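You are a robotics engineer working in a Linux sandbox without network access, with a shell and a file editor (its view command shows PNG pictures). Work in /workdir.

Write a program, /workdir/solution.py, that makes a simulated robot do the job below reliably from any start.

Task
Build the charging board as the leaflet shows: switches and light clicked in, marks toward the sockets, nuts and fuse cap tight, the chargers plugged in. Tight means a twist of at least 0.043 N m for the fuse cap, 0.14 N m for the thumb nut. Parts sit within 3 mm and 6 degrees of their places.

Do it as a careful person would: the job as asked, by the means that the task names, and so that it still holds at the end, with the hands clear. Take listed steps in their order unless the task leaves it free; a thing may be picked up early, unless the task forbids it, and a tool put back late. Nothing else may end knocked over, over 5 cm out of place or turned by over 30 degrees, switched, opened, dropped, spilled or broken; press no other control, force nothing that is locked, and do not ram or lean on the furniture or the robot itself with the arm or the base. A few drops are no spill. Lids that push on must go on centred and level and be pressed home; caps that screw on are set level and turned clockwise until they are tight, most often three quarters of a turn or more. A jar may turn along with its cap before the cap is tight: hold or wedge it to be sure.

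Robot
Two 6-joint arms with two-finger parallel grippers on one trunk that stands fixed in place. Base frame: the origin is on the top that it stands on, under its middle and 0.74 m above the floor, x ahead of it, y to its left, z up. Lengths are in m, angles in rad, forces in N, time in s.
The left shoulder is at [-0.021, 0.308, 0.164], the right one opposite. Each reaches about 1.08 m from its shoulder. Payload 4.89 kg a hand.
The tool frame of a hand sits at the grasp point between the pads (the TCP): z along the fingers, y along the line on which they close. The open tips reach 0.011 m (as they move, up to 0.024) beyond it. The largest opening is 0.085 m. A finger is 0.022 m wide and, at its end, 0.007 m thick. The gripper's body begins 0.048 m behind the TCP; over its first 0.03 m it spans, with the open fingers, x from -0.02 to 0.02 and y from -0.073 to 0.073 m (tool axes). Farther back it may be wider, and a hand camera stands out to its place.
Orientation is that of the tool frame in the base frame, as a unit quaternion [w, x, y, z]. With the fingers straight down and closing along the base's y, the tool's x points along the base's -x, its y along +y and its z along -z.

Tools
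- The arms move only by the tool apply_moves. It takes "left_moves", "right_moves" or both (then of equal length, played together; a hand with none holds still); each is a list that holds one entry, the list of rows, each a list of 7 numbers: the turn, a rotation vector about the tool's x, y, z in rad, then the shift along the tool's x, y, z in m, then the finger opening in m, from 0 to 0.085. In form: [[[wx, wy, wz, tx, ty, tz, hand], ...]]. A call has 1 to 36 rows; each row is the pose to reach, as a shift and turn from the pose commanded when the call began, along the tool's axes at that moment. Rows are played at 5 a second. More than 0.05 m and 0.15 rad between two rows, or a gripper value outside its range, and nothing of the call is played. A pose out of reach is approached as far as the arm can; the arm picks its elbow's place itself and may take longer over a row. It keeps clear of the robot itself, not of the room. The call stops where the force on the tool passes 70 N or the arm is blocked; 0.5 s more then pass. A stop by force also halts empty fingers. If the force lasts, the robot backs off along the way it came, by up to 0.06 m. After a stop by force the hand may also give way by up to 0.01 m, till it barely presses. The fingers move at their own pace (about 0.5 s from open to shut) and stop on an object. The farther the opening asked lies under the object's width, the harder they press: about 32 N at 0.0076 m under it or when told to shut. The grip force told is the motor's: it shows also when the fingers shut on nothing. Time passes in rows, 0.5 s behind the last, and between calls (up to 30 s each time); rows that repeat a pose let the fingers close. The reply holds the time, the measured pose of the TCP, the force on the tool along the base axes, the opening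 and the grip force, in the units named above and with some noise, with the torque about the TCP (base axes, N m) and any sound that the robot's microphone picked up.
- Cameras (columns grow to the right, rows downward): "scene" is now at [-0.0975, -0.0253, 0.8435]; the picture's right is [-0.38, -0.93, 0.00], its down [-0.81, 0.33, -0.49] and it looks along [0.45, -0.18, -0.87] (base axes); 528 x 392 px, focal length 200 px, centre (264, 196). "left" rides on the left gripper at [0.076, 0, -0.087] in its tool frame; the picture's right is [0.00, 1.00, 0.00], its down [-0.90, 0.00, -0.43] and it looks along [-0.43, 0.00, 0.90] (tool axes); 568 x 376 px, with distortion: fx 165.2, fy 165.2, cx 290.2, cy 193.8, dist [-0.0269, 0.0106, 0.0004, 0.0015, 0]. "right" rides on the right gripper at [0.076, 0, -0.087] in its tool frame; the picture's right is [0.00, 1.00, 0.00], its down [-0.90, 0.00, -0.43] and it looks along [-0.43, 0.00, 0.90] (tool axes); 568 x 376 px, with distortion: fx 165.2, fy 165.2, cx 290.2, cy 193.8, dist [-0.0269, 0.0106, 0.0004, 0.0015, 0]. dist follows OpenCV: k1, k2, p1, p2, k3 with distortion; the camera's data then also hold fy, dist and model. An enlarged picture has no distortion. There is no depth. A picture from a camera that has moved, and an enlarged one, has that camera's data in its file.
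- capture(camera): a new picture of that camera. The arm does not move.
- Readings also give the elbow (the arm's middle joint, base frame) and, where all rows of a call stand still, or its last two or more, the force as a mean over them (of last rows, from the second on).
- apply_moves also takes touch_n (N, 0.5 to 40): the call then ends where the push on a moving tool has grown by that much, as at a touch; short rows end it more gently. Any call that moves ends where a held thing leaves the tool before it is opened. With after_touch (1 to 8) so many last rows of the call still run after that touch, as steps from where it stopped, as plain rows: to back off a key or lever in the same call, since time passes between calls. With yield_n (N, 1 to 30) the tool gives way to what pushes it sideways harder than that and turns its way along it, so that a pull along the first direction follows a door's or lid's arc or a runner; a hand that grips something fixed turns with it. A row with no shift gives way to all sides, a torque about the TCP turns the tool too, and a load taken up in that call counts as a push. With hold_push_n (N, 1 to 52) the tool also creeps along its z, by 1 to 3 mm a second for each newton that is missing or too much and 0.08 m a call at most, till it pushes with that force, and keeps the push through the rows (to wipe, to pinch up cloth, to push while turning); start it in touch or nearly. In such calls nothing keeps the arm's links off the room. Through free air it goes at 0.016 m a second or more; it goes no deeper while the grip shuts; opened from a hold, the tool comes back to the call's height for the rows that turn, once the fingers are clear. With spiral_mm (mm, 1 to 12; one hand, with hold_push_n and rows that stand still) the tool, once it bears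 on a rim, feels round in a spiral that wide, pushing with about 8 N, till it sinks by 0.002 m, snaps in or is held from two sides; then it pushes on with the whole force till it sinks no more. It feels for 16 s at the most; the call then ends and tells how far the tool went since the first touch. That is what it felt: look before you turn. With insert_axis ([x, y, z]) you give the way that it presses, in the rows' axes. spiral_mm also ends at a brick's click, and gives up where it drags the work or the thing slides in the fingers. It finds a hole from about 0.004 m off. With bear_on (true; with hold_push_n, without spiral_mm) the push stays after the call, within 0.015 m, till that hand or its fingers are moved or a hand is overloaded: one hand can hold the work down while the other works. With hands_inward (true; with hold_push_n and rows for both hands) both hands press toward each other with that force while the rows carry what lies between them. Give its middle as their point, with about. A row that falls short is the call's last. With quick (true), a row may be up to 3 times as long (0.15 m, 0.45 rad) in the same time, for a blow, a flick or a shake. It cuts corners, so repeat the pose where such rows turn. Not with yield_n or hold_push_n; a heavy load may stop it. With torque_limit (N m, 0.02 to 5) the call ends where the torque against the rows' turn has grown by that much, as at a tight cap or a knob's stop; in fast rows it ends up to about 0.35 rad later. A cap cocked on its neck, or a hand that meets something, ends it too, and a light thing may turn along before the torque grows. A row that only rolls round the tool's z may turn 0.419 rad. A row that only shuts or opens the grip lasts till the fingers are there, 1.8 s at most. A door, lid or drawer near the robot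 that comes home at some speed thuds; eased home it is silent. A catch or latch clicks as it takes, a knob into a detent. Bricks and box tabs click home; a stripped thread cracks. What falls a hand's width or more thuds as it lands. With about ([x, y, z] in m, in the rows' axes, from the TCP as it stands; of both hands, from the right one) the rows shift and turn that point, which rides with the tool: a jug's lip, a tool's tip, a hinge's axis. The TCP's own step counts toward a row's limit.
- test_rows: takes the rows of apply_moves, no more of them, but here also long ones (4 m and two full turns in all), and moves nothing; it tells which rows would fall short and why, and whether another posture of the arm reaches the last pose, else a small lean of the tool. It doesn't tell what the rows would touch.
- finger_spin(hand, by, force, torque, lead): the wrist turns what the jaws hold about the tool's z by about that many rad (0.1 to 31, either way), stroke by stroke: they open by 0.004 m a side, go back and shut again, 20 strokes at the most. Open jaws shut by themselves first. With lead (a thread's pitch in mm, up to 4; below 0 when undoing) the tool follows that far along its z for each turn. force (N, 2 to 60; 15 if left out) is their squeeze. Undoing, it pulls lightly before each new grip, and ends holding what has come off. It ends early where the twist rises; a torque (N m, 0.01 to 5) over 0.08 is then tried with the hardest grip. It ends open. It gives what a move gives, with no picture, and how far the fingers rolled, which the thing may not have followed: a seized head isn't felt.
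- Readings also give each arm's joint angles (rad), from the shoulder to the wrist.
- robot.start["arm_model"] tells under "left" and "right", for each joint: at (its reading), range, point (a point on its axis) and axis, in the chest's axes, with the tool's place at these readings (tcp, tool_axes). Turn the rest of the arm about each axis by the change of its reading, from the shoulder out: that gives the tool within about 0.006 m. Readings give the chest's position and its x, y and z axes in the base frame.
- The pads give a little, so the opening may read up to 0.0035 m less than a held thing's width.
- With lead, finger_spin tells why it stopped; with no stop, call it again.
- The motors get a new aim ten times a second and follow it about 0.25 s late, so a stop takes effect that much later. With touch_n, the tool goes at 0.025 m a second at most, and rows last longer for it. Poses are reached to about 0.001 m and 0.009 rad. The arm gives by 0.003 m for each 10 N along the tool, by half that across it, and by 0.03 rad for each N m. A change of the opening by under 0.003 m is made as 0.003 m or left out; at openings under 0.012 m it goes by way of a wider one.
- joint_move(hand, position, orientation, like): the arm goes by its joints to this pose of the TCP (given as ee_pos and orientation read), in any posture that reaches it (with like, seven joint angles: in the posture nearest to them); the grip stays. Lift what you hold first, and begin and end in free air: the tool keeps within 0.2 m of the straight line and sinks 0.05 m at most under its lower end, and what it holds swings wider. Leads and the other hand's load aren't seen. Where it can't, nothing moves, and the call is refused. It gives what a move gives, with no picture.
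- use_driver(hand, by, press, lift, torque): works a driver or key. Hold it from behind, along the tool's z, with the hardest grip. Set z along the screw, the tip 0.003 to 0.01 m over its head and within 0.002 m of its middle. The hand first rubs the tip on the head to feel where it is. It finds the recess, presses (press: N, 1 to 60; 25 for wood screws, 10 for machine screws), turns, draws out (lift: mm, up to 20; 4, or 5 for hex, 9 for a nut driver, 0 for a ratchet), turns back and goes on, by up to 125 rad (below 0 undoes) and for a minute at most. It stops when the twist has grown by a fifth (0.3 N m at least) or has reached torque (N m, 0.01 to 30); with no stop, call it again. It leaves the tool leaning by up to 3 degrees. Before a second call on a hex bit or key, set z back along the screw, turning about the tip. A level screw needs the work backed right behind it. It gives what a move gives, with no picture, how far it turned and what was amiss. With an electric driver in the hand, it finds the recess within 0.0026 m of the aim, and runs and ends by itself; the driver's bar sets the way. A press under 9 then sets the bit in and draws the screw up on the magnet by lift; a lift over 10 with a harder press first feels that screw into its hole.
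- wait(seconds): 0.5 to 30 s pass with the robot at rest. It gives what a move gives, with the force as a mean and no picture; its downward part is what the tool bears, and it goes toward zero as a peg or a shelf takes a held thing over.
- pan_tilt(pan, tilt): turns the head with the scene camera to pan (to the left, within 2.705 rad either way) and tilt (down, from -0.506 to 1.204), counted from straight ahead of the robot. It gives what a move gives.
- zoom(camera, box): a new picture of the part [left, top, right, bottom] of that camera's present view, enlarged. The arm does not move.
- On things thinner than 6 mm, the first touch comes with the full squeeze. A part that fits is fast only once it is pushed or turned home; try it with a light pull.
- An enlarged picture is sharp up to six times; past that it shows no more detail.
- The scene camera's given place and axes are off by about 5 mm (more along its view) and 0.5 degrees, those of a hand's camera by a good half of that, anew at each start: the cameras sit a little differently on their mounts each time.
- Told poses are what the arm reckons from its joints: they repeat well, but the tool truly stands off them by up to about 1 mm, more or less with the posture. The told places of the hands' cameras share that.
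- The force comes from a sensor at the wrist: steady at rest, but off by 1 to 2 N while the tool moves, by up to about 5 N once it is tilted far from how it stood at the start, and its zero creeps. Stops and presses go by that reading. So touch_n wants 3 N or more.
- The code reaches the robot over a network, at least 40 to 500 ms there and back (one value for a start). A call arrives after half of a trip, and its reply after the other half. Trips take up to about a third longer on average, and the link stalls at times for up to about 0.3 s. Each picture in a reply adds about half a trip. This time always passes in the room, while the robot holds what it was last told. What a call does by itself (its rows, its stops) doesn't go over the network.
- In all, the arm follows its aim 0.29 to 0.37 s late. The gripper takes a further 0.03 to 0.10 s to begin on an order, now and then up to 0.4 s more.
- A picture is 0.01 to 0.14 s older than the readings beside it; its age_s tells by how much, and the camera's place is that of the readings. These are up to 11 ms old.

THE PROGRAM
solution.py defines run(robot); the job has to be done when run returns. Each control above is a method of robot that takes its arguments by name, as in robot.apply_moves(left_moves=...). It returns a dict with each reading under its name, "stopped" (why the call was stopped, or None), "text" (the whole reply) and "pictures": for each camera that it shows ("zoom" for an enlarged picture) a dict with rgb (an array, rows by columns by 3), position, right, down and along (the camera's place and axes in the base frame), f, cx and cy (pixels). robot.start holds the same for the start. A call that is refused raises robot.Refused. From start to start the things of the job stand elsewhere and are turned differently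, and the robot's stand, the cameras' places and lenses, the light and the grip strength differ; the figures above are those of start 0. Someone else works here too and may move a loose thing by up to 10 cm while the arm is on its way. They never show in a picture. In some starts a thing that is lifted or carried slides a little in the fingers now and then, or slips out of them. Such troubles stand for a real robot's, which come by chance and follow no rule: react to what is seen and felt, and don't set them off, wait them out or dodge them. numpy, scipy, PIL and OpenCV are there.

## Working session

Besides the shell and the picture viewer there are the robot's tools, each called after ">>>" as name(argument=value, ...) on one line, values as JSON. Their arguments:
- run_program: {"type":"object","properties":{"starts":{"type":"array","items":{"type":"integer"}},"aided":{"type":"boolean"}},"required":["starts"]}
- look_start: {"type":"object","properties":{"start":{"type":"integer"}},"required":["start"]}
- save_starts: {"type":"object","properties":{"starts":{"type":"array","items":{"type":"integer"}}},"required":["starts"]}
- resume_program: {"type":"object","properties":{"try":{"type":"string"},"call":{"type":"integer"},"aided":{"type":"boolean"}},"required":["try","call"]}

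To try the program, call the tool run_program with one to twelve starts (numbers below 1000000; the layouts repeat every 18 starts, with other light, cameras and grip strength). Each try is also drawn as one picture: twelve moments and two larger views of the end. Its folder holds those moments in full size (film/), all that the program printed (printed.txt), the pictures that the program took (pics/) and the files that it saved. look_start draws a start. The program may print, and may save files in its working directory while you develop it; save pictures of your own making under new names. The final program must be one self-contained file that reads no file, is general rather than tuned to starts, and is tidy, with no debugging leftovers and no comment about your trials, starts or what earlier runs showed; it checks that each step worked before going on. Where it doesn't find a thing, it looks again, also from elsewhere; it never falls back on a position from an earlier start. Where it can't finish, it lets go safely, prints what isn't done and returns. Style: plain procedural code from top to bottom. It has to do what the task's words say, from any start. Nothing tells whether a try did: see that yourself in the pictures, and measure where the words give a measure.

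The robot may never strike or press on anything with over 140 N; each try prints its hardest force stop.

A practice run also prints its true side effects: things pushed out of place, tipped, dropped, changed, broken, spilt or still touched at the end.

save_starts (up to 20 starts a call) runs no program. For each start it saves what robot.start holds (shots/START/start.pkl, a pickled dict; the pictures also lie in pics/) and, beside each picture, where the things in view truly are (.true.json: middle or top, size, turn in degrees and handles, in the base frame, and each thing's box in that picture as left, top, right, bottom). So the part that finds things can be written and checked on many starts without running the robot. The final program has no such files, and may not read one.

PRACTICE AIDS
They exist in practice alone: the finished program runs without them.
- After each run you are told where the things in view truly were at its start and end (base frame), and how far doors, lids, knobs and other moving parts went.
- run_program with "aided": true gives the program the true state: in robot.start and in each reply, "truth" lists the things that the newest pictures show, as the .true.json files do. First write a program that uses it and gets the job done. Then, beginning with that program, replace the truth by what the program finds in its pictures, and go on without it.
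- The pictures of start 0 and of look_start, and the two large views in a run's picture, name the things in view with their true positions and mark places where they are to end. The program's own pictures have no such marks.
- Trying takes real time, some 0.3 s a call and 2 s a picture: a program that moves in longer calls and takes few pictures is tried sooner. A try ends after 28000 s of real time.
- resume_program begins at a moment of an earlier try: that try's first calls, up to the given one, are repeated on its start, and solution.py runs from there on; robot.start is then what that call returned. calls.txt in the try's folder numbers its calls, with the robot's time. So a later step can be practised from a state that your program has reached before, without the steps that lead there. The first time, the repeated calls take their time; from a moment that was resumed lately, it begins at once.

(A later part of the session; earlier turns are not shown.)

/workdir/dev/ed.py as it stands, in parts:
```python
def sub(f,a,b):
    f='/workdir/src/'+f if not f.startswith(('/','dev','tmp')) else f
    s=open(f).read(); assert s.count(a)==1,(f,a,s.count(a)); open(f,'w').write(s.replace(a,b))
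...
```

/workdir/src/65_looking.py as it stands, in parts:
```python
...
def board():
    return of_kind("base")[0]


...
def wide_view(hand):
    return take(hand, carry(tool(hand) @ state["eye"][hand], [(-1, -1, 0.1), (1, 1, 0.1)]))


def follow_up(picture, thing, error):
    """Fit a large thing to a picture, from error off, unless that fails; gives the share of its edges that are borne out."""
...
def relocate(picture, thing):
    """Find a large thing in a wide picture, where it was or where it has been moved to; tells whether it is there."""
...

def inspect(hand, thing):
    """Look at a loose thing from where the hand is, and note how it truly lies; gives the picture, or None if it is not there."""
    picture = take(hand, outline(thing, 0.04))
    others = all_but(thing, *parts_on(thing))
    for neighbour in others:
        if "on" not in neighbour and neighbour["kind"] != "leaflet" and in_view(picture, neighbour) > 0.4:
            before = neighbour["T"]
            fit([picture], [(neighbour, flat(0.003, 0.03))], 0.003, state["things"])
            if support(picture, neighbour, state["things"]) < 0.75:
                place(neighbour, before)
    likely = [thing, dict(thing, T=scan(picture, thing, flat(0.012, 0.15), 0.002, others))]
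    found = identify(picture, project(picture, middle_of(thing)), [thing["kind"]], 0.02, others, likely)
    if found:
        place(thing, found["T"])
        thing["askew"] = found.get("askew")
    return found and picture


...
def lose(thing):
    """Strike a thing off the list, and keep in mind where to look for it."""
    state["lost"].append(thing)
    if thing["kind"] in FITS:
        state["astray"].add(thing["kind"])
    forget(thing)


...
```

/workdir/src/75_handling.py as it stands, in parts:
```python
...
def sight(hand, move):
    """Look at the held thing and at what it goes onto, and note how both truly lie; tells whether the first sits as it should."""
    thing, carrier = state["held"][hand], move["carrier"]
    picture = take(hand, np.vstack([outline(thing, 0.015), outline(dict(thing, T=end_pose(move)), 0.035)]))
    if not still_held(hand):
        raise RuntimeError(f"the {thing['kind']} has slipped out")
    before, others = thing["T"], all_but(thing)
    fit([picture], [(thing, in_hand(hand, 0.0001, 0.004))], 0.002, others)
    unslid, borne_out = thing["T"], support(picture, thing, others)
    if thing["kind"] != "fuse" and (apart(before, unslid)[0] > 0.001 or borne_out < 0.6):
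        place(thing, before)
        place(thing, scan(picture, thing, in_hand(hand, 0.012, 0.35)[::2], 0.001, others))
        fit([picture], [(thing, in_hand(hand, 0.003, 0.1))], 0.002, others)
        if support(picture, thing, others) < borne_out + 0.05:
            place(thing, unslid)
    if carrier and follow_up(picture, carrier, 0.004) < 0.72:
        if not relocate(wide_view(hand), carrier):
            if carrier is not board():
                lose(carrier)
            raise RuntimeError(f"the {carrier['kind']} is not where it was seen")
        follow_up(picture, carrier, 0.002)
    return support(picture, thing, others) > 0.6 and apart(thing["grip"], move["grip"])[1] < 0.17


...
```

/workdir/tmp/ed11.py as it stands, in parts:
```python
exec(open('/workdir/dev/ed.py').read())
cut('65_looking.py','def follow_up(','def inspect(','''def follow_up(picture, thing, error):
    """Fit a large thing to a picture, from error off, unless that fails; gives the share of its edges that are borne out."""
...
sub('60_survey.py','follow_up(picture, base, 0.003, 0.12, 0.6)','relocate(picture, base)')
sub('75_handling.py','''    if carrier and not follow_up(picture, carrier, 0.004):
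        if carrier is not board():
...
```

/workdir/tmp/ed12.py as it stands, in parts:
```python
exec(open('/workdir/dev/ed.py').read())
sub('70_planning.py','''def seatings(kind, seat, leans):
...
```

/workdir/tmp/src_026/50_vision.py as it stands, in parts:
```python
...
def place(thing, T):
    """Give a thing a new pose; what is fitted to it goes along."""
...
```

```bash
cd /workdir && cat > tmp/ed13.py <<'EOF'
exec(open('/workdir/dev/ed.py').read())
sub('75_handling.py','''    if carrier and follow_up(picture, carrier, 0.004) < 0.72:
        if not relocate(wide_view(hand), carrier):
            if carrier is not board():
                lose(carrier)
            raise RuntimeError(f"the {carrier['kind']} is not where it was seen")
        follow_up(picture, carrier, 0.002)
''','''    if carrier and not keep_track(hand, picture, carrier):
        if carrier is not board():
            lose(carrier)
        raise RuntimeError(f"the {carrier['kind']} is not where it was seen")
''')
sub('65_looking.py','''def inspect(hand, thing):''','''def keep_track(hand, picture, thing):
    """Fit a large thing to a close picture; where that leaves doubt, a wide one shows if it has been moved. Tells whether it is found."""
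    borne_out = follow_up(picture, thing, 0.004)
    if borne_out > 0.72:
        return True
    before = thing["T"]
    found = relocate(wide_view(hand), thing)
    if follow_up(picture, thing, 0.002) < borne_out + 0.02 and borne_out > 0.5:
        place(thing, before)
    return found or borne_out > 0.5


def inspect(hand, thing):''')
EOF
python tmp/ed13.py && ./build.sh && cat src/40_arm.py
```

```text
2228 solution.py


# ---------------------------------------------------------------- the arms and what they must keep clear of
# A posture is (heading, reach, height, pitch, bend, roll): the first joint, the TCP's place in the arm's plane,
# the wrist's pitch in that plane, and the last two joints. The left arm is the mirror image of the right one.

HANDS = ("left", "right")
MIRROR = {"left": np.array([1.0, -1, 1]), "right": np.ones(3)}
FOOT = np.array([0.06, -0.42, 0.0])
SHOULDER = FOOT + 0.164 * EZ
UPPER, FORE, OFFSET, WRIST, TOOL = 0.425, 0.392, 0.134, 0.1, 0.2421
BULK = (0.008, 0.02, 0.012, 0.033, 0.018, 0.01, 0.008)
WIDEST = 0.085
PACE = np.array([2.4, 4.5, 4.5, 1.4, 1.4, 1.4])
MAST = [(shift(0, 0, 0.02), np.array([0.051, 0.051, 0.02]), 0.051),
        (shift(0, 0, 0.06), np.array([0.045, 0.035, 0.03]), 0.02),
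        (shift(-0.028, 0, 0.097), np.array([0.096, 0.026, 0.011]), 0.0),
        (shift(-0.087, 0, 0.45) @ spin(EY, -0.204), np.array([0.02, 0.02, 0.36]), 0.02),
        (shift(-0.14, 0, 0.85), np.array([0.1, 0.1, 0.08]), 0.1)]
MAST += [(pose(FOOT * MIRROR[hand] + 0.02 * EZ), np.array([0.077, 0.077, 0.02]), 0.077) for hand in HANDS]


def other(hand):
    return HANDS[hand == "left"]


def tip_reach(opening):
    """How far the finger tips stand beyond the TCP."""
    return np.sqrt(0.0575 ** 2 - (opening / 2 - 0.0055) ** 2) - 0.033


def postures(hand, tools):
    """The postures that give these tool poses."""
    tools = np.reshape(tools, (-1, 4, 4))
    place, x, z = (tools[:, :3, k] * MIRROR[hand] for k in (3, 0, 2))
    wrist = place - TOOL * z - FOOT
    spread = np.maximum(np.hypot(wrist[:, 0], wrist[:, 1]), OFFSET)
    heading = (np.arctan2(wrist[:, 1], wrist[:, 0]) - np.arcsin(OFFSET / spread) + PI) % (2 * PI) - PI
    out = np.stack([np.cos(heading), np.sin(heading), 0 * heading], axis=1)
    pitch = np.arctan2(-np.sum(z * out, axis=1), -z[:, 2])
    bend = np.arccos(np.clip(np.sum(z * np.cross(EZ, out), axis=1), -1, 1))
    zero = np.outer(np.sin(pitch), EZ) - np.cos(pitch)[:, None] * out
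    roll = np.arctan2(np.sum(x * np.cross(z, zero), axis=1), np.sum(x * zero, axis=1))
    return np.stack([heading, np.sum((place - FOOT) * out, axis=1), place[:, 2], pitch, bend, roll], axis=1)


def arm(hand, postures_):
    """For each posture: the tool's pose, the links as capsules (start, end, radius), and whether the joints allow it."""
    heading, reach, height, pitch, bend, roll = np.reshape(postures_, (-1, 6)).T[:, :, None]
    out = np.cos(heading) * EX + np.sin(heading) * EY
    side = np.cross(EZ, out)
    ahead = np.cos(pitch) * out - np.sin(pitch) * EZ
    z = np.cos(bend) * side - np.sin(bend) * (np.sin(pitch) * out + np.cos(pitch) * EZ)
    x = -np.cos(roll) * ahead - np.sin(roll) * np.cross(z, ahead)
    place = FOOT + reach * out + (OFFSET + TOOL * np.cos(bend)) * side + height * EZ
    wrist = place - TOOL * z
    knee = wrist - WRIST * ahead - OFFSET * side
    far, high = np.sum((knee - SHOULDER) * out, axis=1, keepdims=True), (knee - SHOULDER)[:, 2:]
    fold = np.arccos(np.clip((far ** 2 + high ** 2 - UPPER ** 2 - FORE ** 2) / (2 * UPPER * FORE), -1, 1))
    lift = np.arctan2(far, high) - np.arctan2(FORE * np.sin(fold), UPPER + FORE * np.cos(fold))
    elbow = SHOULDER + UPPER * (np.sin(lift) * out + np.cos(lift) * EZ)
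    joints = np.hstack([heading, lift, fold, lift + fold - pitch, bend, roll, far + WRIST * np.cos(pitch)])
    allowed = np.all((joints > (-2.92, -1.6, 0.25, -1.1, 0.35, -3.02, 0.07)) & (joints < (2.92, 1.9, 2.8, 4.7, 2.8, 3.02, 2)), axis=1)
    links = [(FOOT + 0 * out, SHOULDER + 0.02 * EZ + 0 * out, 0.064),
             (SHOULDER + 0.04 * side, SHOULDER + 0.158 * side, 0.062),
             (SHOULDER + 0.138 * side, elbow + 0.138 * side, 0.052),
             (elbow + 0.02 * side, elbow + 0.15 * side, 0.062),
             (elbow + 0.007 * side, knee + 0.007 * side, 0.042),
             (knee - 0.013 * side, knee + 0.127 * side, 0.042),
             (wrist - 0.11 * ahead, wrist + 0.01 * ahead, 0.042),
             (wrist - 0.02 * z, wrist + 0.1 * z, 0.042)]
    mirror = MIRROR[hand]
    x, z = x * mirror, z * mirror
    tools = np.tile(np.eye(4), (len(x), 1, 1))
    tools[:, :3] = np.stack([x, np.cross(z, x), z, place * mirror], axis=2)
    return tools, [(a * mirror, b * mirror, radius) for a, b, radius in links], allowed


def effort(a, b):
    """About how many seconds an arm needs between postures."""
    return np.linalg.norm((a - b) * PACE, axis=-1)


def hand_balls(opening):
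    """The gripper as balls (x, y, z, radius) in the tool frame."""
    tip, y = tip_reach(opening), opening / 2
    lever = np.array([0.057 + 0.1 * opening, -0.062 - 0.29 * opening])
    knuckle = np.array([y + 0.025, tip - 0.048])
    finger = [(x, y + 0.0035, tip - z, 0.0035) for x in (-0.0075, -0.0025, 0.0025, 0.0075) for z in (0.0035, 0.009, 0.016, 0.024, 0.032)]
    finger += [(x, y + d, tip, 0.0) for x in (-0.011, 0.011) for d in (0, 0.007)]
    finger += [(x, y + 0.009, tip - z, 0.004) for x in (-0.004, 0.004) for z in (0.01, 0.018, 0.027)]
    finger += [(x, y + 0.01, tip - 0.044, 0.009) for x in (-0.009, 0.009)]
    finger += [(x, 0.5 * y + 0.011, 0.5 * tip - 0.061, 0.009) for x in (-0.012, 0.012)]
    finger += [(x, *(knuckle + (lever - knuckle) * k), 0.0085) for x in (-0.007, 0.007) for k in (0, 0.33, 0.67, 1)]
    finger += [(0, 0.012, -0.067, 0.02), (0, 0.024, -0.085, 0.021)]
    body = [(0, 0, -0.122, 0.041), (0.026, 0, -0.108, 0.013), (0.082, 0, -0.098, 0.021), (0.055, 0, -0.112, 0.012),
            (-0.041, 0, -0.095, 0.022), (-0.041, 0, -0.112, 0.022)]
    return np.vstack([finger, np.array(finger) * (1, -1, 1, 1), body])


def load_balls(kind, grip):
    """A held thing as balls in the tool frame; grip is its pose in that frame."""
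    balls = []
    for frame, half, _ in MODELS[kind]["boxes"]:
        radius = min(half.min(), 0.004)
        step = 0.02 if kind in LARGE else 0.014
        axes = [np.linspace(radius - h, h - radius, int(2 * (h - radius) / step) + 2) for h in half]
        points = np.unique(np.stack(np.meshgrid(*axes), axis=-1).reshape(-1, 3), axis=0)
        balls += [(*point, radius) for point in carry(grip @ frame, points)]
    return np.array(balls)


def boxes_of(things):
    """Boxes (frame, half size, corner radius) round these things."""
    return [(thing["T"] @ frame, half, corner) for thing in things for frame, half, corner in MODELS[thing["kind"]]["boxes"]]


def all_but(*skipped):
    return [thing for thing in state["things"] if not any(thing is o for o in skipped)]


def box_gaps(balls, boxes, within=0.04):
    """For each set of balls (set, ball, 4), its least gap to the boxes, up to within."""
    gaps = np.full(len(balls), within)
    if not len(boxes) or not len(balls):
        return gaps
    frames, halves = np.array([box[0] for box in boxes]), np.array([box[1] for box in boxes])
    extents = np.einsum("nij,nj->ni", np.abs(frames[:, :3, :3]), halves) + within
    lows, highs = frames[:, :3, 3] - extents, frames[:, :3, 3] + extents
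    low, high = balls[..., :3] - balls[..., 3:], balls[..., :3] + balls[..., 3:]
    near = np.all((low.min(1)[:, None] < highs) & (high.max(1)[:, None] > lows), axis=2)
    for k in np.flatnonzero(near.any(0)):
        sets = np.flatnonzero(near[:, k])
        i, j = np.nonzero(low[sets, :, 2] < highs[k, 2])
        chosen, corner = balls[sets[i], j], boxes[k][2]
        q = np.abs((chosen[:, :3] - frames[k, :3, 3]) @ frames[k, :3, :3]) - halves[k] + (corner, corner, 0)
        flat = np.hypot(np.maximum(q[:, 0], 0), np.maximum(q[:, 1], 0)) + np.minimum(q[:, :2].max(1), 0) - corner
        gap = np.hypot(np.maximum(flat, 0), np.maximum(q[:, 2], 0)) + np.minimum(np.maximum(flat, q[:, 2]), 0)
        np.minimum.at(gaps, sets[i], gap - chosen[:, 3])
    return gaps


def capsule_gaps(balls, capsules):
    """For each set of balls, its least gap to the capsules (one for all sets, or one for each)."""
    gaps = np.full(max([len(balls)] + [len(a) for a, _, _ in capsules]), np.inf)
    for a, b, radius in capsules:
        axis, offset = (b - a)[:, None], balls[..., :3] - a[:, None]
        along = np.clip(np.sum(offset * axis, axis=2) / np.sum(axis * axis, axis=2), 0, 1)
        gaps = np.minimum(gaps, (np.linalg.norm(offset - along[..., None] * axis, axis=2) - balls[..., 3]).min(1) - radius)
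    return gaps


def placed(tools, balls):
    """Balls of the tool frame, for each tool pose."""
    points = np.einsum("nij,kj->nki", tools[:, :3, :3], balls[:, :3]) + tools[:, None, :3, 3]
    return np.concatenate([points, np.broadcast_to(balls[None, :, 3:], (*points.shape[:2], 1))], axis=2)


def link_balls(links):
    balls = []
    for a, b, radius in links:
        for k in np.linspace(0, 1, int(np.linalg.norm(b[0] - a[0]) / (0.7 * radius)) + 2):
            balls.append(np.hstack([a + (b - a) * k, np.full((len(a), 1), radius)]))
    return np.stack(balls, axis=1)


def whole_arm(hand, postures_):
    """An arm with its empty hand, as capsules."""
    tools, links, _ = arm(hand, postures_)
    ends = [((0, 0, -0.1), (0, 0, -0.03), 0.045), ((0, -0.05, -0.06), (0, 0.05, -0.06), 0.045),
            ((0, -0.04, -0.005), (0, 0.04, -0.005), 0.03), ((-0.04, 0, -0.1), (0.08, 0, -0.1), 0.028)]
    return links + [(tools[:, :3] @ (*a, 1), tools[:, :3] @ (*b, 1), radius) for a, b, radius in ends]


def guarded(links):
    """An arm's capsules as wide as the robot reckons them when a hand comes near; it takes the foot for a ball."""
    middle, more = links[0][0] + 0.054 * EZ, (0.018, 0.012, 0.036) + (0.021,) * 9
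    return [(middle, middle + MM * EZ, 0.1)] + [(a, b, radius + extra) for (a, b, radius), extra in zip(links, more)]


def slack(hand, postures_, balls, boxes, beside, margin, wary=0.006):
    """By how much each posture keeps more than the needed room; below zero it is not to be taken.

    The balls of the hand and its load keep margin from the table and the boxes, and wary from the robot.
    The links keep a fixed room from all that (most at the bulky end of the forearm), from the wall and the mast,
    and from the capsules beside.
    Postures that the robot has turned down are shunned.
    """
    postures_ = np.reshape(postures_, (-1, 6))
    result = np.full(len(postures_), -1.0)
    allowed = np.flatnonzero(arm(hand, postures_)[2])
    for first in range(0, len(allowed), 300):
        chosen = allowed[first:first + 300]
        tools, links, _ = arm(hand, postures_[chosen])
        fingers, upper, lower = placed(tools, balls), link_balls(links[1:4]), link_balls(links[4:])
        limbs = np.concatenate([upper, lower], axis=1)
        bulk = link_balls([(a, b, radius + extra) for (a, b, radius), extra in zip(links[1:], BULK)])
        gaps = [box_gaps(fingers, boxes) - margin, (fingers[..., 2] - fingers[..., 3]).min(1) - margin,
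                box_gaps(fingers, state["room"]) - 0.02, box_gaps(fingers, MAST) - 0.007 - wary,
                (capsule_gaps(fingers, guarded(links[:3]) + guarded(beside)) - wary) / 4, capsule_gaps(fingers, links[4:6]) - 0.02,
                box_gaps(bulk, boxes) - max(margin, 0.012), (bulk[..., 2] - bulk[..., 3]).min(1) - 0.012,
                box_gaps(bulk, state["room"]) - 0.012, box_gaps(lower, MAST) - 0.018, box_gaps(upper, MAST, 0.09) - 0.046,
                capsule_gaps(limbs, beside) - 0.025,
                capsule_gaps(lower, links[:2]) - 0.034, capsule_gaps(link_balls(links[6:]), links[2:3]) - 0.036]
        gaps += [0.1 * (effort(postures_[chosen], barred) - 0.12) for barred in state["barred"][hand]]
        result[chosen] = np.min(gaps, axis=0)
    return result
```

```bash
cd /workdir && cat src/45_motion.py; cat src/10_poses.py
```

```text
# ---------------------------------------------------------------- moving

CRUISE = 0.072
ROOM = 0.012


def note_reply(reply):
    """Keep the newest readings, and move what the hands hold along with them."""
    state["reply"] = {**state["reply"], "stopped": None, **reply}
    for hand in HANDS:
        if hand + "_ee_pos" in reply:
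            w, x, y, z = reply[hand + "_orientation"]
            note_tool(hand, pose(reply[hand + "_ee_pos"], Rotation.from_quat([x, y, z, w]).as_matrix()))
    return state["reply"]


def note_tool(hand, T):
    state["tool"][hand] = T
    if hand in state["held"]:
        state["held"][hand]["T"] = T @ state["held"][hand]["grip"]


def call(control, **arguments):
    return note_reply(getattr(state["robot"], control)(**arguments))


def tool(hand):
    return state["tool"][hand]


def posture(hand):
    return postures(hand, tool(hand))[0]


def gap(hand):
    """The measured opening of the fingers."""
    return float(np.clip(state["reply"][hand + "_opening"], 0, WIDEST))


def raised(T, height):
    return shift(0, 0, height) @ T


def line(A, B, step=0.02, swing=0.1):
    """Poses on the straight way from A to B."""
    change = np.concatenate([B[:3, 3] - A[:3, 3], turn_vector(B @ inverse(A))])
    count = int(max(np.linalg.norm(change[:3]) / step, np.linalg.norm(change[3:]) / swing)) + 1
    return [nudged(A, change * (k + 1) / count) for k in range(count)]


def rows_to(hand, tools, swing):
    """Rows for as many of these poses as one call can take, with at most swing between them; turns run on past a half turn."""
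    rows = [np.zeros(7)]
    for step in inverse(tool(hand)) @ np.array(tools[:36]):
        short = turn_vector(step)
        long = short * (1 - 2 * PI / max(np.linalg.norm(short), 1e-9))
        nearer = min((short, long), key=lambda vector: np.linalg.norm(vector - rows[-1][:3]))
        if len(rows) > 1 and np.linalg.norm(nearer - rows[-1][:3]) > swing:
            break
        rows.append(np.array([*nearer, *step[:3, 3], state["opening"][hand]]))
    return np.array(rows[1:])


def play(hand, tools, opening=None, **options):
    """Lead the tool through these poses; gives why it was stopped, or None."""
    if opening is not None:
        state["opening"][hand] = float(np.clip(opening, 0, WIDEST))
    stopped = None
    while len(tools) and not stopped:
        tools = line(tool(hand), tools[0], 0.047, 0.14) + tools[1:]
        rows = rows_to(hand, tools, 0.148)
        stopped = call("apply_moves", **{hand + "_moves": [rows.tolist()]}, **options)["stopped"]
        if not options and apart(tool(hand), tools[len(rows) - 1])[0] > 0.015:
            stopped = stopped or "it fell short"
        tools = tools[len(rows):]
    return stopped


def accepted(hand, way, end=()):
    """Ask the robot whether it can lead the tool along a way and its end, and bar a posture that it turns down."""
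    tools = way[::-len(way) // 26][::-1] + list(end)[::-max(len(end), 1) // 10][::-1]
    found = re.search(r"\(row (\d+)", call("test_rows", **{hand + "_moves": [rows_to(hand, tools, 0.8).tolist()]})["text"])
    if found:
        state["barred"][hand].append(postures(hand, tools[int(found[1]) - 1])[0])
    return not found


def set_fingers(hand, opening):
    """Open or shut the fingers where they stand."""
    play(hand, [tool(hand)], opening)


def stump(hand):
    """The part of an arm that cannot get out of the way, as capsules."""
    return arm(hand, np.zeros(6))[1][:1]


def transit_slack(hand, postures_, balls, boxes, beside):
    """Like slack, for postures on the way: these keep more room, and the hand stays above loose things."""
    tools = arm(hand, postures_)[0]
    lowest = (tools[:, 2, :3] @ balls[:, :3].T + tools[:, 2, 3:] - balls[:, 3]).min(1)
    return np.minimum(slack(hand, postures_, balls, boxes, beside, ROOM), (lowest - state["cruise"]) / 4)


def between(a, b, step=0.05):
    """Postures on the straight way from a to b."""
    count = int(np.abs((b - a) * PACE).max() / step) + 1
    return a + (b - a) * np.arange(1, count + 1)[:, None] / count


def find_way(start, goal, room, spreads):
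    """The corners of a short way between two postures on which room(postures) is not negative, or None.

    Near its ends the way may be as cramped as they are. Detours are sought as far out as spreads says,
    and with the arm drawn in.
    """
    def free(a, b):
        way = between(a, b)
        needed = np.min([min(room_, 0) * np.clip(1.5 - np.abs((way - end) * PACE).max(1) / 0.4, 0, 1.05)
                         for end, room_ in zip((start, goal), ends)], axis=0)
        return all(np.all(room(way[::-stride]) >= needed[::-stride]) for stride in (6, 1))

    ends = room(np.array([start, goal]))
    if ends[1] < -0.009:
        return None
    if free(start, goal):
        return [start, goal]
    random = np.random.default_rng(0)
    for spread in spreads:
        nodes = start + (goal - start) * np.clip(random.uniform(-0.3, 1.3, (400, 1)) + random.normal(0, 0.3 * spread, (400, 6)), 0, 1)
        nodes += random.normal(size=(400, 6)) * spread * (0.3, 0.15, 0, 0.3, 0.3, 0.5) * random.uniform(size=(400, 1))
        nodes[::2, (1, 3, 4)] = random.normal((0.27, 0, PI / 2), (0.05, 0.2, 0.3), (200, 3))
        nodes[:, 2] += random.uniform(0, 0.15 + 0.15 * spread, 400)
        nodes = np.vstack([start, goal, nodes[room(nodes) > 0.005][:100]])
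        costs = effort(nodes[:, None], nodes) + 0.2
        checked = set()
        for _ in range(250):
            lengths, before = dijkstra(costs, indices=0, return_predecessors=True)
            if np.isinf(lengths[1]):
                break
            way = [1]
            while way[0]:
                way.insert(0, before[way[0]])
            for leg in zip(way, way[1:]):
                if leg not in checked and not free(*nodes[list(leg)]):
                    costs[leg] = costs[leg[::-1]] = np.inf
                    break
                checked.add(leg)
            else:
                return list(nodes[way])
    return None


def way_rows(hand, corners):
    """Tool poses along a way, as far apart as rows may be, with a rest at each corner."""
    rows = []
    for a, b in zip(corners, corners[1:]):
        tools = arm(hand, np.vstack([a, between(a, b, 0.02)]))[0]
        steps = [max(np.array(apart(A, B)) / (0.044, 0.13)) for A, B in zip(tools, tools[1:])]
        covered = np.concatenate([[0], np.cumsum(steps)])
        shares = np.interp(np.linspace(0, covered[-1], int(covered[-1]) + 2)[1:], covered, np.linspace(0, 1, len(covered)))
        leg = list(arm(hand, a + (b - a) * shares[:, None])[0])
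        rows += leg + leg[-1:]
    return rows


def rise(hand, low, balls, room):
    """The lowest pose straight above low from which the hand can travel, but no higher than it keeps clear of the robot."""
    tops = [raised(low, height) for height in np.arange(0, 0.25, 0.01)]
    own = slack(hand, postures(hand, tops), balls, [], stump(other(hand)), -1.0)
    free = np.minimum.accumulate(own) > min(own[0], 0) - 0.003
    return tops[np.argmax(np.minimum(room(postures(hand, tops)), 0.0005)[free])]


def perches(hand):
    """Postures in which an idle arm can wait, the nearest first."""
    now = posture(hand)
    grid = np.array([(heading, reach, height, 0, PI / 2, np.clip(now[5], -2.8, 2.8)) for heading in np.arange(-2.8, 1.21, 0.2)
                     for reach in (0.25, 0.4, 0.55, 0.7) for height in (0.35, 0.5)])
    grid = grid[slack(hand, grid, hand_balls(WIDEST), boxes_of(state["things"]), whole_arm(other(hand), posture(other(hand))), 0.03) > 0]
    return grid[np.argsort(effort(grid, now))]


def make_room(hand, tools):
    """Move this arm, if need be, out of the way of the other one, which is to pass through these poses."""
    swept = link_balls(whole_arm(other(hand), postures(other(hand), tools))).reshape(1, -1, 4)
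    if capsule_gaps(swept, whole_arm(hand, posture(hand))[1:])[0] > 0.035:
        return True
    choices = perches(hand)
    gaps = capsule_gaps(swept, whole_arm(hand, choices)[1:])
    order = np.argsort(effort(choices, posture(hand)) + 80 * np.maximum(0.1 - gaps, 0))
    return perch(hand, choices[order[gaps[order] > 0.025]])


def back_off(hand):
    """Draw an arm away from the other one's side."""
    choices = perches(hand)
    away = arm(hand, choices)[0][:, 1, 3] * -MIRROR[hand][1]
    perch(hand, choices[np.argsort(effort(choices, posture(hand)) + 30 * np.maximum(0.35 - away, 0))])


def route(hand, goal, beside, spreads=(0.3, 1.0, 2.0)):
    """Tool poses from here straight up and across, to the lowest pose over goal that is fit for travel; or None."""
    load = state["held"].get(hand)
    balls = np.vstack([hand_balls(gap(hand)), load_balls(load["kind"], load["grip"])]) if load else hand_balls(max(gap(hand), state["opening"][hand]))
    boxes = boxes_of(all_but(load))

    def room(postures_):
        return transit_slack(hand, postures_, balls, boxes, beside)

    here = tool(hand)
    first, last = rise(hand, here, balls, room), rise(hand, goal, balls, room)
    corners = find_way(*postures(hand, [first, last]), room, spreads)
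    if corners is None:
        return None
    up = line(here, first) + [first] if apart(here, first)[0] > 0.002 else []
    return up + way_rows(hand, corners)


def follow(hand, tools, opening=None):
    stopped = play(hand, tools, opening)
    distance, angle = apart(tool(hand), tools[-1])
    if stopped or distance > 0.01 or angle > 0.06:
        raise RuntimeError(f"the {hand} arm did not arrive: {stopped or 'it fell short'}")


def perch(hand, goals):
    """Move an idle arm to one of the first of these postures, round the other arm as it stands; tells whether there was a way."""
    beside = whole_arm(other(hand), posture(other(hand)))
    for spreads, count in (((), 2), ((0.5,), 2), ((), 15), ((1.0, 2.0), 2)):
        for goal in arm(hand, goals[:count])[0]:
            tools = route(hand, goal, beside, spreads)
            if tools and accepted(hand, tools):
                follow(hand, tools)
                return True
    return False


def get_over(hand, goal, least=0.0):
    """Bring the tool over goal, at least so high; the other arm makes room for that, and for the way down.

    Tells whether there was a way; if not, the goal is barred.
    """
    for _ in range(4):
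        tools = route(hand, raised(goal, least), stump(other(hand)))
        down = line(tools[-1], goal, 0.015) if tools else []
        if not tools or any(effort(postures(hand, down), barred).min() < 0.05 for barred in state["barred"][hand]):
            break
        if not make_room(other(hand), tools + down):
            back_off(hand)
        elif accepted(hand, tools, down):
            state["busy"] = hand
            follow(hand, tools)
            return True
    state["barred"][hand].append(postures(hand, goal)[0])
    return False


def travel(hand, goal):
    if not get_over(hand, goal):
        raise RuntimeError(f"the {hand} arm finds no way")


def descent(hand, goal):
    """Poses that go level till over goal, and then down to it."""
    over = raised(goal, max(tool(hand)[2, 3] - goal[2, 3], 0))
    return line(tool(hand), over) + line(over, goal) + [goal]


def lower(hand, goal, touch=5.0):
    """Go gently down to goal or to a touch; gives how far above it the tool ended."""
    play(hand, descent(hand, goal), touch_n=touch)
    return tool(hand)[2, 3] - goal[2, 3]


def lift(hand, height):
    follow(hand, line(tool(hand), raised(tool(hand), height)))
"""Build the charging board of the leaflet: sockets, switches, light, cover, nuts, fuse, cap and chargers.

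Things are found by matching small solid models to the pictures. A part that lies wrongly, or where
no upright grip reaches it, is first set down upright on a free spot (a charger in the wooden rack).
It is then taken from above, lined up with its place in the hand's own picture, and pushed or
screwed home. Poses are 4 x 4 matrices in the base frame.
"""
import re
from itertools import product

import cv2
import numpy as np
from scipy.sparse.csgraph import dijkstra
from scipy.spatial import ConvexHull
from scipy.spatial.transform import Rotation

PI = np.pi
EX, EY, EZ = np.eye(3)
MM = 0.001


# ---------------------------------------------------------------- poses

def turn(vector):
    """Rotation matrix of a rotation vector."""
    return cv2.Rodrigues(np.asarray(vector, float))[0]


def turn_vector(matrix):
    return Rotation.from_matrix(matrix[:3, :3]).as_rotvec()


def pose(place=(0, 0, 0), rotation=None):
    T = np.eye(4)
    T[:3, 3] = place
    if rotation is not None:
        T[:3, :3] = rotation
    return T


def shift(x, y, z):
    return pose((x, y, z))


def spin(axis, angle):
    return pose(rotation=turn(axis * angle))


def inverse(T):
    return pose(-T[:3, :3].T @ T[:3, 3], T[:3, :3].T)


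def carry(T, points):
    return np.asarray(points) @ T[:3, :3].T + T[:3, 3]


def nudged(T, change):
    """T shifted by change[:3] and turned about its own origin by change[3:], in the outer axes."""
    return pose(T[:3, 3] + change[:3], turn(change[3:]) @ T[:3, :3])


def apart(A, B):
    """Distance and angle between two poses."""
    cosine = (np.trace(A[:3, :3].T @ B[:3, :3]) - 1) / 2
    return np.linalg.norm(A[:3, 3] - B[:3, 3]), np.arccos(np.clip(cosine, -1, 1))
```

```bash
cd /workdir && cat src/20_models.py; cat tmp/t3.py; cat tmp/dry.py; cat dev/off.py
```

```text
# ---------------------------------------------------------------- shapes of the things (mm)

# Colours, and how dark and how light each may look beside the table (natural logarithm).
GREY, WHITE, BLACK, GLOSS, SHADE, WINDOW, BRASS, DULL, RED, ORANGE, BROWN, WALL, WOOD, GROOVE, STEEL, BORE = range(16)
PALETTE = np.array([(85, 90, 93), (184, 185, 182), (29, 29, 30), (40, 40, 41), (93, 92, 83), (57, 59, 62), (127, 97, 47), (51, 39, 17),
                    (147, 42, 37), (161, 89, 32), (90, 59, 42), (52, 32, 21), (137, 108, 71), (74, 57, 38), (127, 127, 121),
                    (8, 8, 8)], np.float32)
DARKEST = np.array([-0.08, 0.5, -2.5, -2.5, -0.5, -0.7, -1.2, -1.5, -0.6, -0.4, -0.6, -1.5, -0.6, -1.0, -0.2, -2.5], np.float32)
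LIGHTEST = np.array([0.06, 0.95, -0.5, 0.15, 0.35, 0.0, 0.45, -0.3, -0.1, 0.15, -0.1, -0.3, 0.35, -0.1, 0.9, -1.0], np.float32)
FILM = 0.02
FEET, BASE_TOP, FACE_TOP, COVER_TOP, RACK_TOP, STAND_TOP = 0.002, 0.036, 0.048, 0.008, 0.03, 0.013
COLUMNS = (-60, 0, 60, 120)
STUDS = ((-159, 4), (159, -4))
HOLDER = (-115, 33)


def block(x, y, width, depth, z0, z1, corner=0.0, edge=0.0):
    """Corner points of a box, with its upright edges (corner) or all its edges (edge) rounded."""
    radius = max(corner, edge)
    arc = np.linspace(0, PI / 2, 5 if radius > 1.5 else 3 if radius else 1)
    points = []
    for lean in arc if edge else [0.0]:
        r = radius - edge * (1 - np.cos(lean))
        inset = edge * (1 - np.sin(lean))
        for sx, sy, z in ((sx, sy, z) for sx in (-1, 1) for sy in (-1, 1) for z in (z0 + inset, z1 - inset)):
            points += [(x + sx * (width / 2 - radius + r * np.cos(a)), y + sy * (depth / 2 - radius + r * np.sin(a)), z)
                       for a in arc]
    return np.array(points) * MM


def drum(x, y, *rings):
    """Points of an upright body of revolution; each ring is (diameter, height)."""
    angles = np.arange(24) * PI / 12
    return np.array([(x + d / 2 * np.cos(a), y + d / 2 * np.sin(a), z) for d, z in rings for a in angles]) * MM


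def patch(x, y, width, depth, z):
    return block(x, y, width, depth, z, z + FILM)


def spot(x, y, diameter, z):
    return drum(x, y, (diameter, z), (diameter, z + FILM))


def slanted(points):
    """Tips what lies above a switch's frame to the slope of its rocker."""
    return points - np.outer((points[:, 2] > 31 * MM) * points[:, 1] * 0.097, EZ)


def shape(solids, spacing=1.5):
    """A model made of convex solids (points, colour): their faces, and samples along their edges."""
    model = {"planes": [], "colours": [], "points": [], "bounds": [], "boxes": []}
    samples = []
    for points, colour in solids:
        hull = ConvexHull(points)
        normals = hull.equations[:, :3]
        middle, half = (points.max(0) + points.min(0)) / 2, np.ptp(points, axis=0) / 2
        model["planes"].append(hull.equations[np.unique(hull.equations.round(5), axis=0, return_index=True)[1]])
        model["colours"].append(colour)
        model["points"].append(points[hull.vertices])
        model["bounds"].append((middle, np.linalg.norm(points - middle, axis=1).max()))
        if half.min() > 0.8 * MM and colour != WINDOW:
            circular = np.linalg.norm((points - middle)[:, :2], axis=1).max() < 1.01 * half[:2].min()
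            model["boxes"].append((pose(middle), half, half[0] if circular else 0.0))
        for i, neighbours in enumerate(hull.neighbors):
            for k, j in enumerate(neighbours):
                bend = normals[i] @ normals[j]
                if j < i or bend > 0.9999:
                    continue
                a, b = points[np.delete(hull.simplices[i], k)]
                length = np.linalg.norm(b - a)
                count = int(length / (spacing * MM) + 0.7)
                samples += [(*(a + (b - a) * (n + 0.5) / count), *((b - a) / length), *normals[i], *normals[j], bend < 0.75)
                            for n in range(count)]
    model["edges"] = np.array(samples)
    model["hull"] = np.vstack(model["points"])[ConvexHull(np.vstack(model["points"])).vertices]
    model["middle"] = (model["hull"].max(0) + model["hull"].min(0)) / 2
    model["radius"] = np.linalg.norm(model["hull"] - model["middle"], axis=1).max()
    return model


def openings(socket, extra, z0, z1):
    """The pockets of the base, or the windows of the cover."""
    holes = [block(x, 33, socket, socket, z0, z1) for x in COLUMNS]
    holes += [block(x, -37, 22 + extra, 38 + extra, z0, z1) for x in COLUMNS]
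    return holes + [block(-112, -37, 34 + extra, 38 + extra, z0, z1), drum(-157, -45, (13.9 + extra, z0), (13.9 + extra, z1))]


def switch_shape(width, rocker, mark):
    return shape([(block(0, 0, width, 38, 0, 18, edge=0.8), BLACK), (block(0, 0, width, 38, 18, 30, edge=0.8), WHITE),
                  (slanted(block(0, 0, width - 4.3, 29.8, 29, 32.6)), rocker),
                  (slanted(block(0, 9.7, 10.1, 5.6, 32.6, 32.7)), mark)], 1.0)


def charger_shape(colour, sheen):
    """A charger; the sheen on its rounded edges makes it look that much smaller."""
    pins = [block(0, 11.1, 3.8, 7.8, -22.2, 0), block(11.1, -11.1, 6, 3.8, -17.4, 0), block(-11.1, -11.1, 6, 3.8, -17.4, 0)]
    port = [(patch(0, -7.5, 13.6, 6.6, 34), STEEL), (patch(0, -7.5, 11.6, 4.6, 34 + FILM), BLACK)]
    return shape([(block(0, 0, 42 - sheen, 44 - sheen, sheen / 2, 34 - sheen / 2, edge=4), colour)] + port + [(pin, BRASS) for pin in pins], 1.0)


def leaflet_shape():
    lean = spin(EX, np.arctan2(262, 147))
    model = shape([(carry(lean, block(0, 150, 424, 300, -1, 0)), WHITE)], 5.0)
    model["boxes"] = [(lean @ shift(0, 0.15, -0.01), np.array([0.217, 0.157, 0.015]), 0.0),
                      (shift(0, 0.17, 0.13), np.array([0.217, 0.035, 0.13]), 0.0)]
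    return model


MODELS = {
    "base": shape([(block(0, 0, 350, 136, 2, 36, corner=6), WHITE), (drum(*HOLDER, (15.9, 36), (15.9, 49)), BLACK)]
                  + [(drum(x, y, (5.9, 36), (5.9, 53), (4, 54)), BRASS) for x, y in STUDS]
                  + [(hole, SHADE) for hole in openings(50.8, 0.8, 36, 36 + FILM)], 2.0),
    "cover": shape([(block(0, 0, 350, 136, 0, 8, corner=6), BROWN), (block(23.5, -4.5, 221, 12, 8, 21), BROWN),
                    (patch(23.5, -4.5, 220.7, 11.3, 21), WHITE)] + [(spot(x, y, 7.6, 8), BLACK) for x, y in STUDS]
                   + [(hole, WINDOW) for hole in openings(45.2, 1.2, 0, 8 + FILM) + [drum(*HOLDER, (17.4, 0), (17.4, 8 + FILM))]], 2.0),
    "leaflet": leaflet_shape(),
    "rack": shape([(block(0, y, 260, 10, 0, 30, edge=0.8), WOOD) for y in (-23, 23)]
                  + [(block(0, y, 259, 2 * FILM, 4.5, 29.4), GROOVE) for y in (-18, 18)] + [(block(0, 0, 260, 36, 0, 4.5), GROOVE)], 2.0),
    "stand": shape([(block(0, 0, 40, 40, 0, 13, corner=1.2), WOOD)], 1.0),
    "socket": shape([(block(0, 0, 50, 50, 0, 18, corner=3), BLACK), (block(0, 0, 44.1, 44.1, 18, 30, corner=2.5), WHITE),
                     (patch(0, 11.1, 4.7, 8.7, 30), BLACK), (patch(11.1, -11.1, 7, 4.7, 30), BLACK),
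                     (patch(-11.1, -11.1, 7, 4.7, 30), BLACK)], 1.0),
    "main switch": switch_shape(34, RED, WHITE),
    "small switch": switch_shape(22, WHITE, RED),
    "pilot light": shape([(drum(0, 0, (11.7, 0), (13.6, 1), (13.6, 23.8)), BLACK),
                          (drum(0, 0, (13.8, 23.8), (13.8, 31.8), (7.7, 34.9)), ORANGE)], 1.0),
    "thumb nut": shape([(drum(0, 0, (16, 0), (16, 6.5)), DULL), (drum(0, 0, (22, 6.5), (22, 17)), DULL),
                        (spot(0, 0, 21.9, 17), BRASS), (spot(0, 0, 7.7, 17 + FILM), DULL)], 1.0),
    "fuse": shape([(drum(0, 0, (5.5, 0), (5.5, 25)), STEEL)], 0.7),
    "fuse cap": shape([(drum(0, 0, (24, 0), (24, 16.8), (20, 19)), BLACK), (spot(0, 0, 17.5, -FILM), BORE)], 1.0),
    "white charger": charger_shape(WHITE, 0),
    "black charger": charger_shape(BLACK, 0.8),
}
COUNTS = {"base": 1, "cover": 1, "leaflet": 1, "rack": 1, "stand": 1, "socket": 4, "main switch": 1, "small switch": 4,
          "pilot light": 1, "thumb nut": 2, "fuse": 1, "fuse cap": 1, "white charger": 2, "black charger": 2}
LARGE = ("leaflet", "cover", "base", "rack")
ROUND = ("pilot light", "thumb nut", "fuse", "fuse cap")
CHARGERS = ("white charger", "black charger")
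FURNITURE = LARGE + ("stand",)
LYING = CHARGERS + ("small switch", "pilot light")

state = {}
exec(open('/workdir/dev/off.py').read())
cv2.setNumThreads(1)
_id=identify
def identify(picture,pixel,guesses,span,others):
    r=_id(picture,pixel,guesses,span,others)
    if r is None: rej.append(pixel)
    return r
for f in sys.argv[1:]:
    d=restore(f); p=d["picture"]; rej=[]; state["things"]=[]; state["gone"]=[]; p["robot"]=robot_depth(p); n=int(f.split('_start')[1].split('/')[0])%18
    if not isinstance(state['table'],tuple):
        raw=dict(rgb=cv2.resize(p['rgb'],None,fx=1/3,fy=1/3,interpolation=cv2.INTER_AREA),f=p['f']/3,cx=(p['centre'][0]+.5)/3,cy=(p['centre'][1]+.5)/3,position=p['told'][:3,3],right=p['told'][:3,0],down=p['told'][:3,1],along=p['told'][:3,2]); find_table(prepare('scene',raw))
    t=time.time(); update_from(p)
    print(n,'%.1f'%(time.time()-t),'rej',len(rej),'missing',{k:COUNTS[k]-len(of_kind(k)) for k in COUNTS if len(of_kind(k))<COUNTS[k]},flush=True)
    pickle.dump(dict(state),open(f'/workdir/tmp/st/{n}.pkl','wb'))
    tr=true_things(n)+(d.get('truth') or [])
    for t in state['things']:
        if t['kind']=='fuse': continue
        c=[x for x in tr if NAMES.get(x['name'],x['name']) in t['kind'] and (t['kind'] not in CHARGERS or np.linalg.norm(x['centre']-middle_of(t))<0.05) and x['name']!='fuse']
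        x=min(c,key=lambda x:np.linalg.norm(x['centre']-middle_of(t))) if c else None
        R=t['T'][:3,:3]; yaw=np.degrees(np.arctan2(R[1,0],R[0,0]) if abs(R[2,2])>.9 else np.arctan2(-R[1,2],-R[0,2]))
        odd=(t['support']<0.7 and t['kind'] not in LARGE) or t['fill']<1.2 or (x is not None and (np.linalg.norm(middle_of(t)-x['centre'])>0.025 or abs(np.degrees(np.arccos(R[2,2]))-x['tilt'])>5 or (x['tilt']==0 and t['kind'] not in ROUND and abs((yaw-x['yaw']+180)%360-180)>5))) or (x is None and t['kind'] in CHARGERS and R[2,0]<.9) or (t['kind']=='small switch' and R[2,0]<.9)
        if odd or len(sys.argv)<3: print('  %-14s'%t['kind'],middle_of(t),'up',R[2].round().astype(int),'score %.1f fill %.2f seen %.2f sup %.2f'%(t['score']*1e4,t['fill'],t['seen'],t['support']), '' if x is None else 'err %s dyaw %.0f tilt %s'%(((middle_of(t)-x['centre'])*1e3).round(),(yaw-x['yaw']+180)%360-180,x['tilt']))
    im=draw(p)
    for q in rej: cv2.circle(im,(int(q[0]),int(q[1])),6,(255,0,0),2)
    sv(f'/workdir/tmp/st/{n}.jpg',im)
exec(open('/workdir/dev/off.py').read())
import os
cv2.setNumThreads(1)
V=os.environ.get('V')
class Fake:
    class Refused(Exception): pass
    def __init__(s): s.T=dict(state['tool']); s.o=dict(state['opening']); s.w=0; s.rows=0
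    def reply(s):
        r={'text':'snap','stopped':None}
        for h in HANDS:
            x,y,z,w=Rotation.from_matrix(s.T[h][:3,:3]).as_quat(); r.update({h+'_ee_pos':s.T[h][:3,3],h+'_orientation':[w,x,y,z],h+'_opening':s.o[h]})
        return r
    def apply_moves(s,**k):
        for h in HANDS:
            if h+'_moves' in k:
                row=np.array(k[h+'_moves'][0][-1]); s.T[h]=s.T[h]@pose(row[3:6],turn(row[:3])); s.o[h]=row[6] or s.w; s.rows+=len(k[h+'_moves'][0])+3
        return s.reply()
    def test_rows(s,**k): return s.reply()
    def finger_spin(s,**k): return dict(s.reply(),stopped='x',text='rose to the torque fingers rolled: 40.0')
inspect=lambda h,t:True
sight=lambda h,m:True
take=lambda *a:None
fit=lambda *a,**k:None
def standing_proud(h,t,seat): place(t,board()['T']@seat); return 0
support=lambda *a:1
survey=lambda:None
_print=print
def print(*a,**k):
    if ' at (' not in str(a[0]): _print(*a,**k)
def adjust_camera(h): state['adjusted'].append(h)
def search(kind): return bool(loose(kind))
_plan=plan
def plan(thing,seat):
    t=time.process_time(); key=(id(thing),thing['T'].tobytes(),seat.tobytes(),len(state['barred']['left']),len(state['barred']['right']),thing.get('tries'))
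    if key not in memo:
        m=memo[key]=_plan(thing,seat); dt=time.process_time()-t; T['plan']+=dt
        if V or not m or dt>8: print('   plan',thing['kind'],middle_of(thing).round(3),'%.1fs'%dt,m and (m["hand"], "FINAL" if m["final"] else end_pose(m)[:3, 3].round(3).tolist(), "tilt %.0f" % np.degrees(np.arccos(-m["pick"][2, 2].clip(-1, 1))), "up then %.0f" % end_pose(m)[2, 2], "w %.0f o %.0f cost %.1f" % (m["width"] * 1e3, m["opening"] * 1e3, m["cost"])),flush=True)
    m=memo[key]
    if m: state['robot'].w=m['width']
    return m
_travel=travel
def travel(h,g,*a):
    t=time.process_time()
    try: _travel(h,g,*a)
    finally:
        dt=time.process_time()-t; T['travel']+=dt
        if dt>6: print('   travel',h,g[:3,3].round(3),'%.1fs'%dt,flush=True)
_fw=find_way
def find_way(a,b,room,sp):
    t=time.process_time(); r=_fw(a,b,room,sp); dt=time.process_time()-t
    if dt>2 or (r is None and len(sp)>2):
        print('     way',a.round(2),b.round(2),(room(np.array([a,b]))*1e3).round(1),r and len(r),'%.1fs'%dt,'L',posture('left').round(2),'R',posture('right').round(2),flush=True)
        if dt>5 and os.environ.get('STOP'): pickle.dump(dict(state={k:v for k,v in state.items() if k!='robot'},a=a,b=b),open('tmp/st/way.pkl','wb')); sys.exit()
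    return r
_take_up=take_up
def take_up(thing,m):
    _take_up(thing,m); T['picks']+=1; T[m['hand']]+=1
_nudge=nudge
def nudge(thing):
    t=time.process_time(); a=middle_of(thing)
    try: _nudge(thing)
    except RuntimeError:
        pickle.dump(dict(state={k:v for k,v in state.items() if k!='robot'},thing=thing),open(f'tmp/st/fail_{n}_{thing["kind"].replace(" ","")}.pkl','wb')); raise EOFError('no plan')
    print('   nudge',thing['kind'],a.round(3),middle_of(thing).round(3),'%.1fs'%(time.process_time()-t),flush=True)
for n in map(int,sys.argv[1:]):
    state.clear(); state.update(pickle.load(open(f'tmp/st/{n}.pkl','rb'))); state.update(cruise=CRUISE,lost=[],taken=[],gone=[],busy=None,barred={h:[] for h in HANDS},adjusted=[]); state['fuse in stand']=True
    for t in of_kind('fuse cap'): t['T']=shift(*t['T'][:2,3],0)
    for h in HANDS:
        if posture(h)[0]>1.3: state['tool'][h]=arm(h,np.array([0.0,0.4,0.4,0,PI/2,0]))[0][0]
    state['robot']=Fake(); memo={}; T=dict(plan=0,travel=0,picks=0,left=0,right=0); print('layout',n,flush=True)
    for step in STEPS:
        try: ok=do_step(*step)
        except EOFError as e: ok=False; print('  ',e)
        if not ok:
            print('   FAILED',step,flush=True)
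            for t in loose(step[0])[:1]: t['T']=board()['T']@shift(*MM*np.array(step[1])); t['on']=board()
    print('  done',{k:round(v) for k,v in T.items()},'rows s',state['robot'].rows/5,flush=True)
# offline helpers: exec the sources
import glob,pickle,sys,time,json,types,os
for _f in sorted(glob.glob('/workdir/src/*.py')): exec(compile(open(_f).read(),_f,'exec'))
np.set_printoptions(precision=4, suppress=True, linewidth=170)
def start(i):
    r=types.SimpleNamespace(start=pickle.load(open(f'/workdir/shots/{i}/start.pkl','rb'))); begin(r); return r
def sv(f,im): cv2.imwrite(f,np.clip(im,0,255).astype(np.uint8)[...,::-1])
def tiles(ims,n):
    H=max(i.shape[0] for i in ims); W=max(i.shape[1] for i in ims)
    ims=[np.pad(np.clip(i,0,255).astype(np.uint8),((0,H-i.shape[0]),(0,W-i.shape[1]),(0,0))) for i in ims]
    ims=ims+[0*ims[0]]*(-len(ims)%n)
    return np.vstack([np.hstack(ims[i:i+n]) for i in range(0,len(ims),n)])
def restore(f):
    d=pickle.load(open(f,'rb')); state.clear(); state.update(d['state']); state.setdefault('astray',set())
    for k,v in d.items():
        if isinstance(v,dict) and 'rgb' in v:
            v['rgb']=cv2.imdecode(v['rgb'],-1); v['robot']=cv2.imdecode(v['robot'],-1).astype(np.float32)/5000
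            v['root']=cv2.GaussianBlur(np.sqrt(v['rgb'].astype(np.float32)),(0,0),0.9); v.pop('tones',None); v.pop('grain',None)
    return d
def draw(p,things=None,scale=1,label=True):
    im=cv2.resize(np.clip(p['rgb'],0,255).astype(np.uint8),None,fx=scale,fy=scale,interpolation=cv2.INTER_CUBIC)
    for t in (state['things'] if things is None else things):
        P,Tn,st=visible_edges(p,t,state["things"],most=1500)
        if not len(P): continue
        for (u,v),s in zip(project(p,carry(t['T'],P)),st):
            cv2.circle(im,(int(round((u+.5)*scale-.5)),int(round((v+.5)*scale-.5))),0,(0,255,0) if np.linalg.norm(s)>1.5 else (255,0,255),-1)
        if label:
            u,v=project(p,middle_of(t))*scale
            cv2.putText(im,t['kind'][:7],(int(u)-15,int(v)+int(32*scale)),0,0.4,(255,255,0))
    return im
NAMES={'charging board base':'base','socket module':'socket','board cover':'cover','phone charger':'charger'}
def true_things(i):
    seen={}
    for f in glob.glob(f'/workdir/shots/{i%18}/pics/*.true.json'):
        for t in json.load(open(f))['things']: seen[(t['name'],tuple(t['centre']))]=t
    return list(seen.values())
def draw_support(p,thing,scale=1):
    im=cv2.resize(np.clip(p['rgb'],0,255).astype(np.uint8),None,fx=scale,fy=scale,interpolation=cv2.INTER_CUBIC)
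    edges=visible_edges(p,thing,all_but(thing)); clear=np.linalg.norm(edges[2],axis=1)>2.5
    if not len(clear): return im
    sc=p["f"]/np.linalg.norm(thing["T"][:3,3]-view(p)[:3,3]); allowed=max(1.0,max(0.5*MM,0.007*MODELS[thing["kind"]]["radius"])*sc)
    _,o,s=find_edges(p,thing['T'],edges,np.ceil(2*allowed))
    for (u,v),c,a,b in zip(project(p,carry(thing['T'],edges[0])),clear,o,s):
        col=(120,120,255) if not c else (0,255,0) if abs(a)<allowed and b>0.2 else (255,255,0) if b>0.2 else (255,0,0)
        cv2.circle(im,(int(round((u+.5)*scale-.5)),int(round((v+.5)*scale-.5))),1,col,-1)
    return im
def crop(im,p,thing,scale=1,m=25):
    px=project(p,outline(thing))*scale; a=np.maximum(px.min(0)-m,0).astype(int); b=(px.max(0)+m).astype(int); return im[a[1]:b[1],a[0]:b[0]]
```

```bash
cd /workdir && export OMP_NUM_THREADS=1 OPENBLAS_NUM_THREADS=1 && (timeout 500 python tmp/dry.py 7 14 17 11 > tmp/dry_a.txt 2>&1 & timeout 560 python tmp/t3.py $(cat tmp/ovs.txt | tr ' ' '\n' | head -12) > tmp/t3_a.txt 2>&1; wait); cat tmp/dry_a.txt; cat tmp/t3_a.txt
```

```text
layout 7
  done {'plan': 22, 'travel': 3, 'picks': 29, 'left': 4, 'right': 25} rows s 521.8
layout 14
   plan pilot light [0.214 0.51  0.007] 0.5s None
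   plan pilot light [0.214 0.51  0.007] 0.5s None
   no plan
   FAILED ('pilot light', (-157, -45, 18))
  done {'plan': 15, 'travel': 2, 'picks': 26, 'left': 24, 'right': 2} rows s 464.2
layout 17
  done {'plan': 35, 'travel': 4, 'picks': 33, 'left': 25, 'right': 8} rows s 567.6
layout 11
   plan small switch [ 0.078 -0.067  0.011] 0.9s None
   plan small switch [ 0.078 -0.067  0.011] 0.8s None
   plan small switch [ 0.078 -0.067  0.011] 0.9s None
   plan small switch [ 0.078 -0.067  0.011] 0.9s None
   plan small switch [ 0.078 -0.067  0.011] 0.9s None
   nudge small switch [ 0.078 -0.067  0.011] [ 0.133 -0.067  0.011] 1.8s
  done {'plan': 34, 'travel': 3, 'picks': 33, 'left': 4, 'right': 29} rows s 583.0
0 35.0 rej 7 missing {}
11 33.7 rej 4 missing {}
5 34.9 rej 8 missing {}
  black charger  [ 0.5493 -0.6958  0.0359] up [0 0 1] score 9.5 fill 1.28 seen 0.97 sup 0.78 
7 39.5 rej 8 missing {}
  black charger  [ 0.5945 -0.5938  0.0359] up [0 0 1] score 9.6 fill 1.14 seen 0.96 sup 0.86 
8 34.0 rej 3 missing {}
9 37.8 rej 14 missing {'socket': 1, 'main switch': 1}
  white charger  [0.1045 0.1304 0.0359] up [0 0 1] score 15.7 fill 1.59 seen 1.00 sup 1.00 
1 33.0 rej 4 missing {}
  black charger  [ 0.5706 -0.6339  0.0359] up [0 0 1] score 19.2 fill 1.85 seen 1.00 sup 0.90 
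2 35.7 rej 4 missing {}
3 26.7 rej 3 missing {}
4 34.1 rej 4 missing {}
6 30.0 rej 3 missing {}
  small switch   [ 0.1965 -0.4506  0.011 ] up [1 0 0] score 2.7 fill 2.24 seen 0.97 sup 0.69 err [-13.   7.  -0.] dyaw -25 tilt 90
10 28.1 rej 3 missing {}
```

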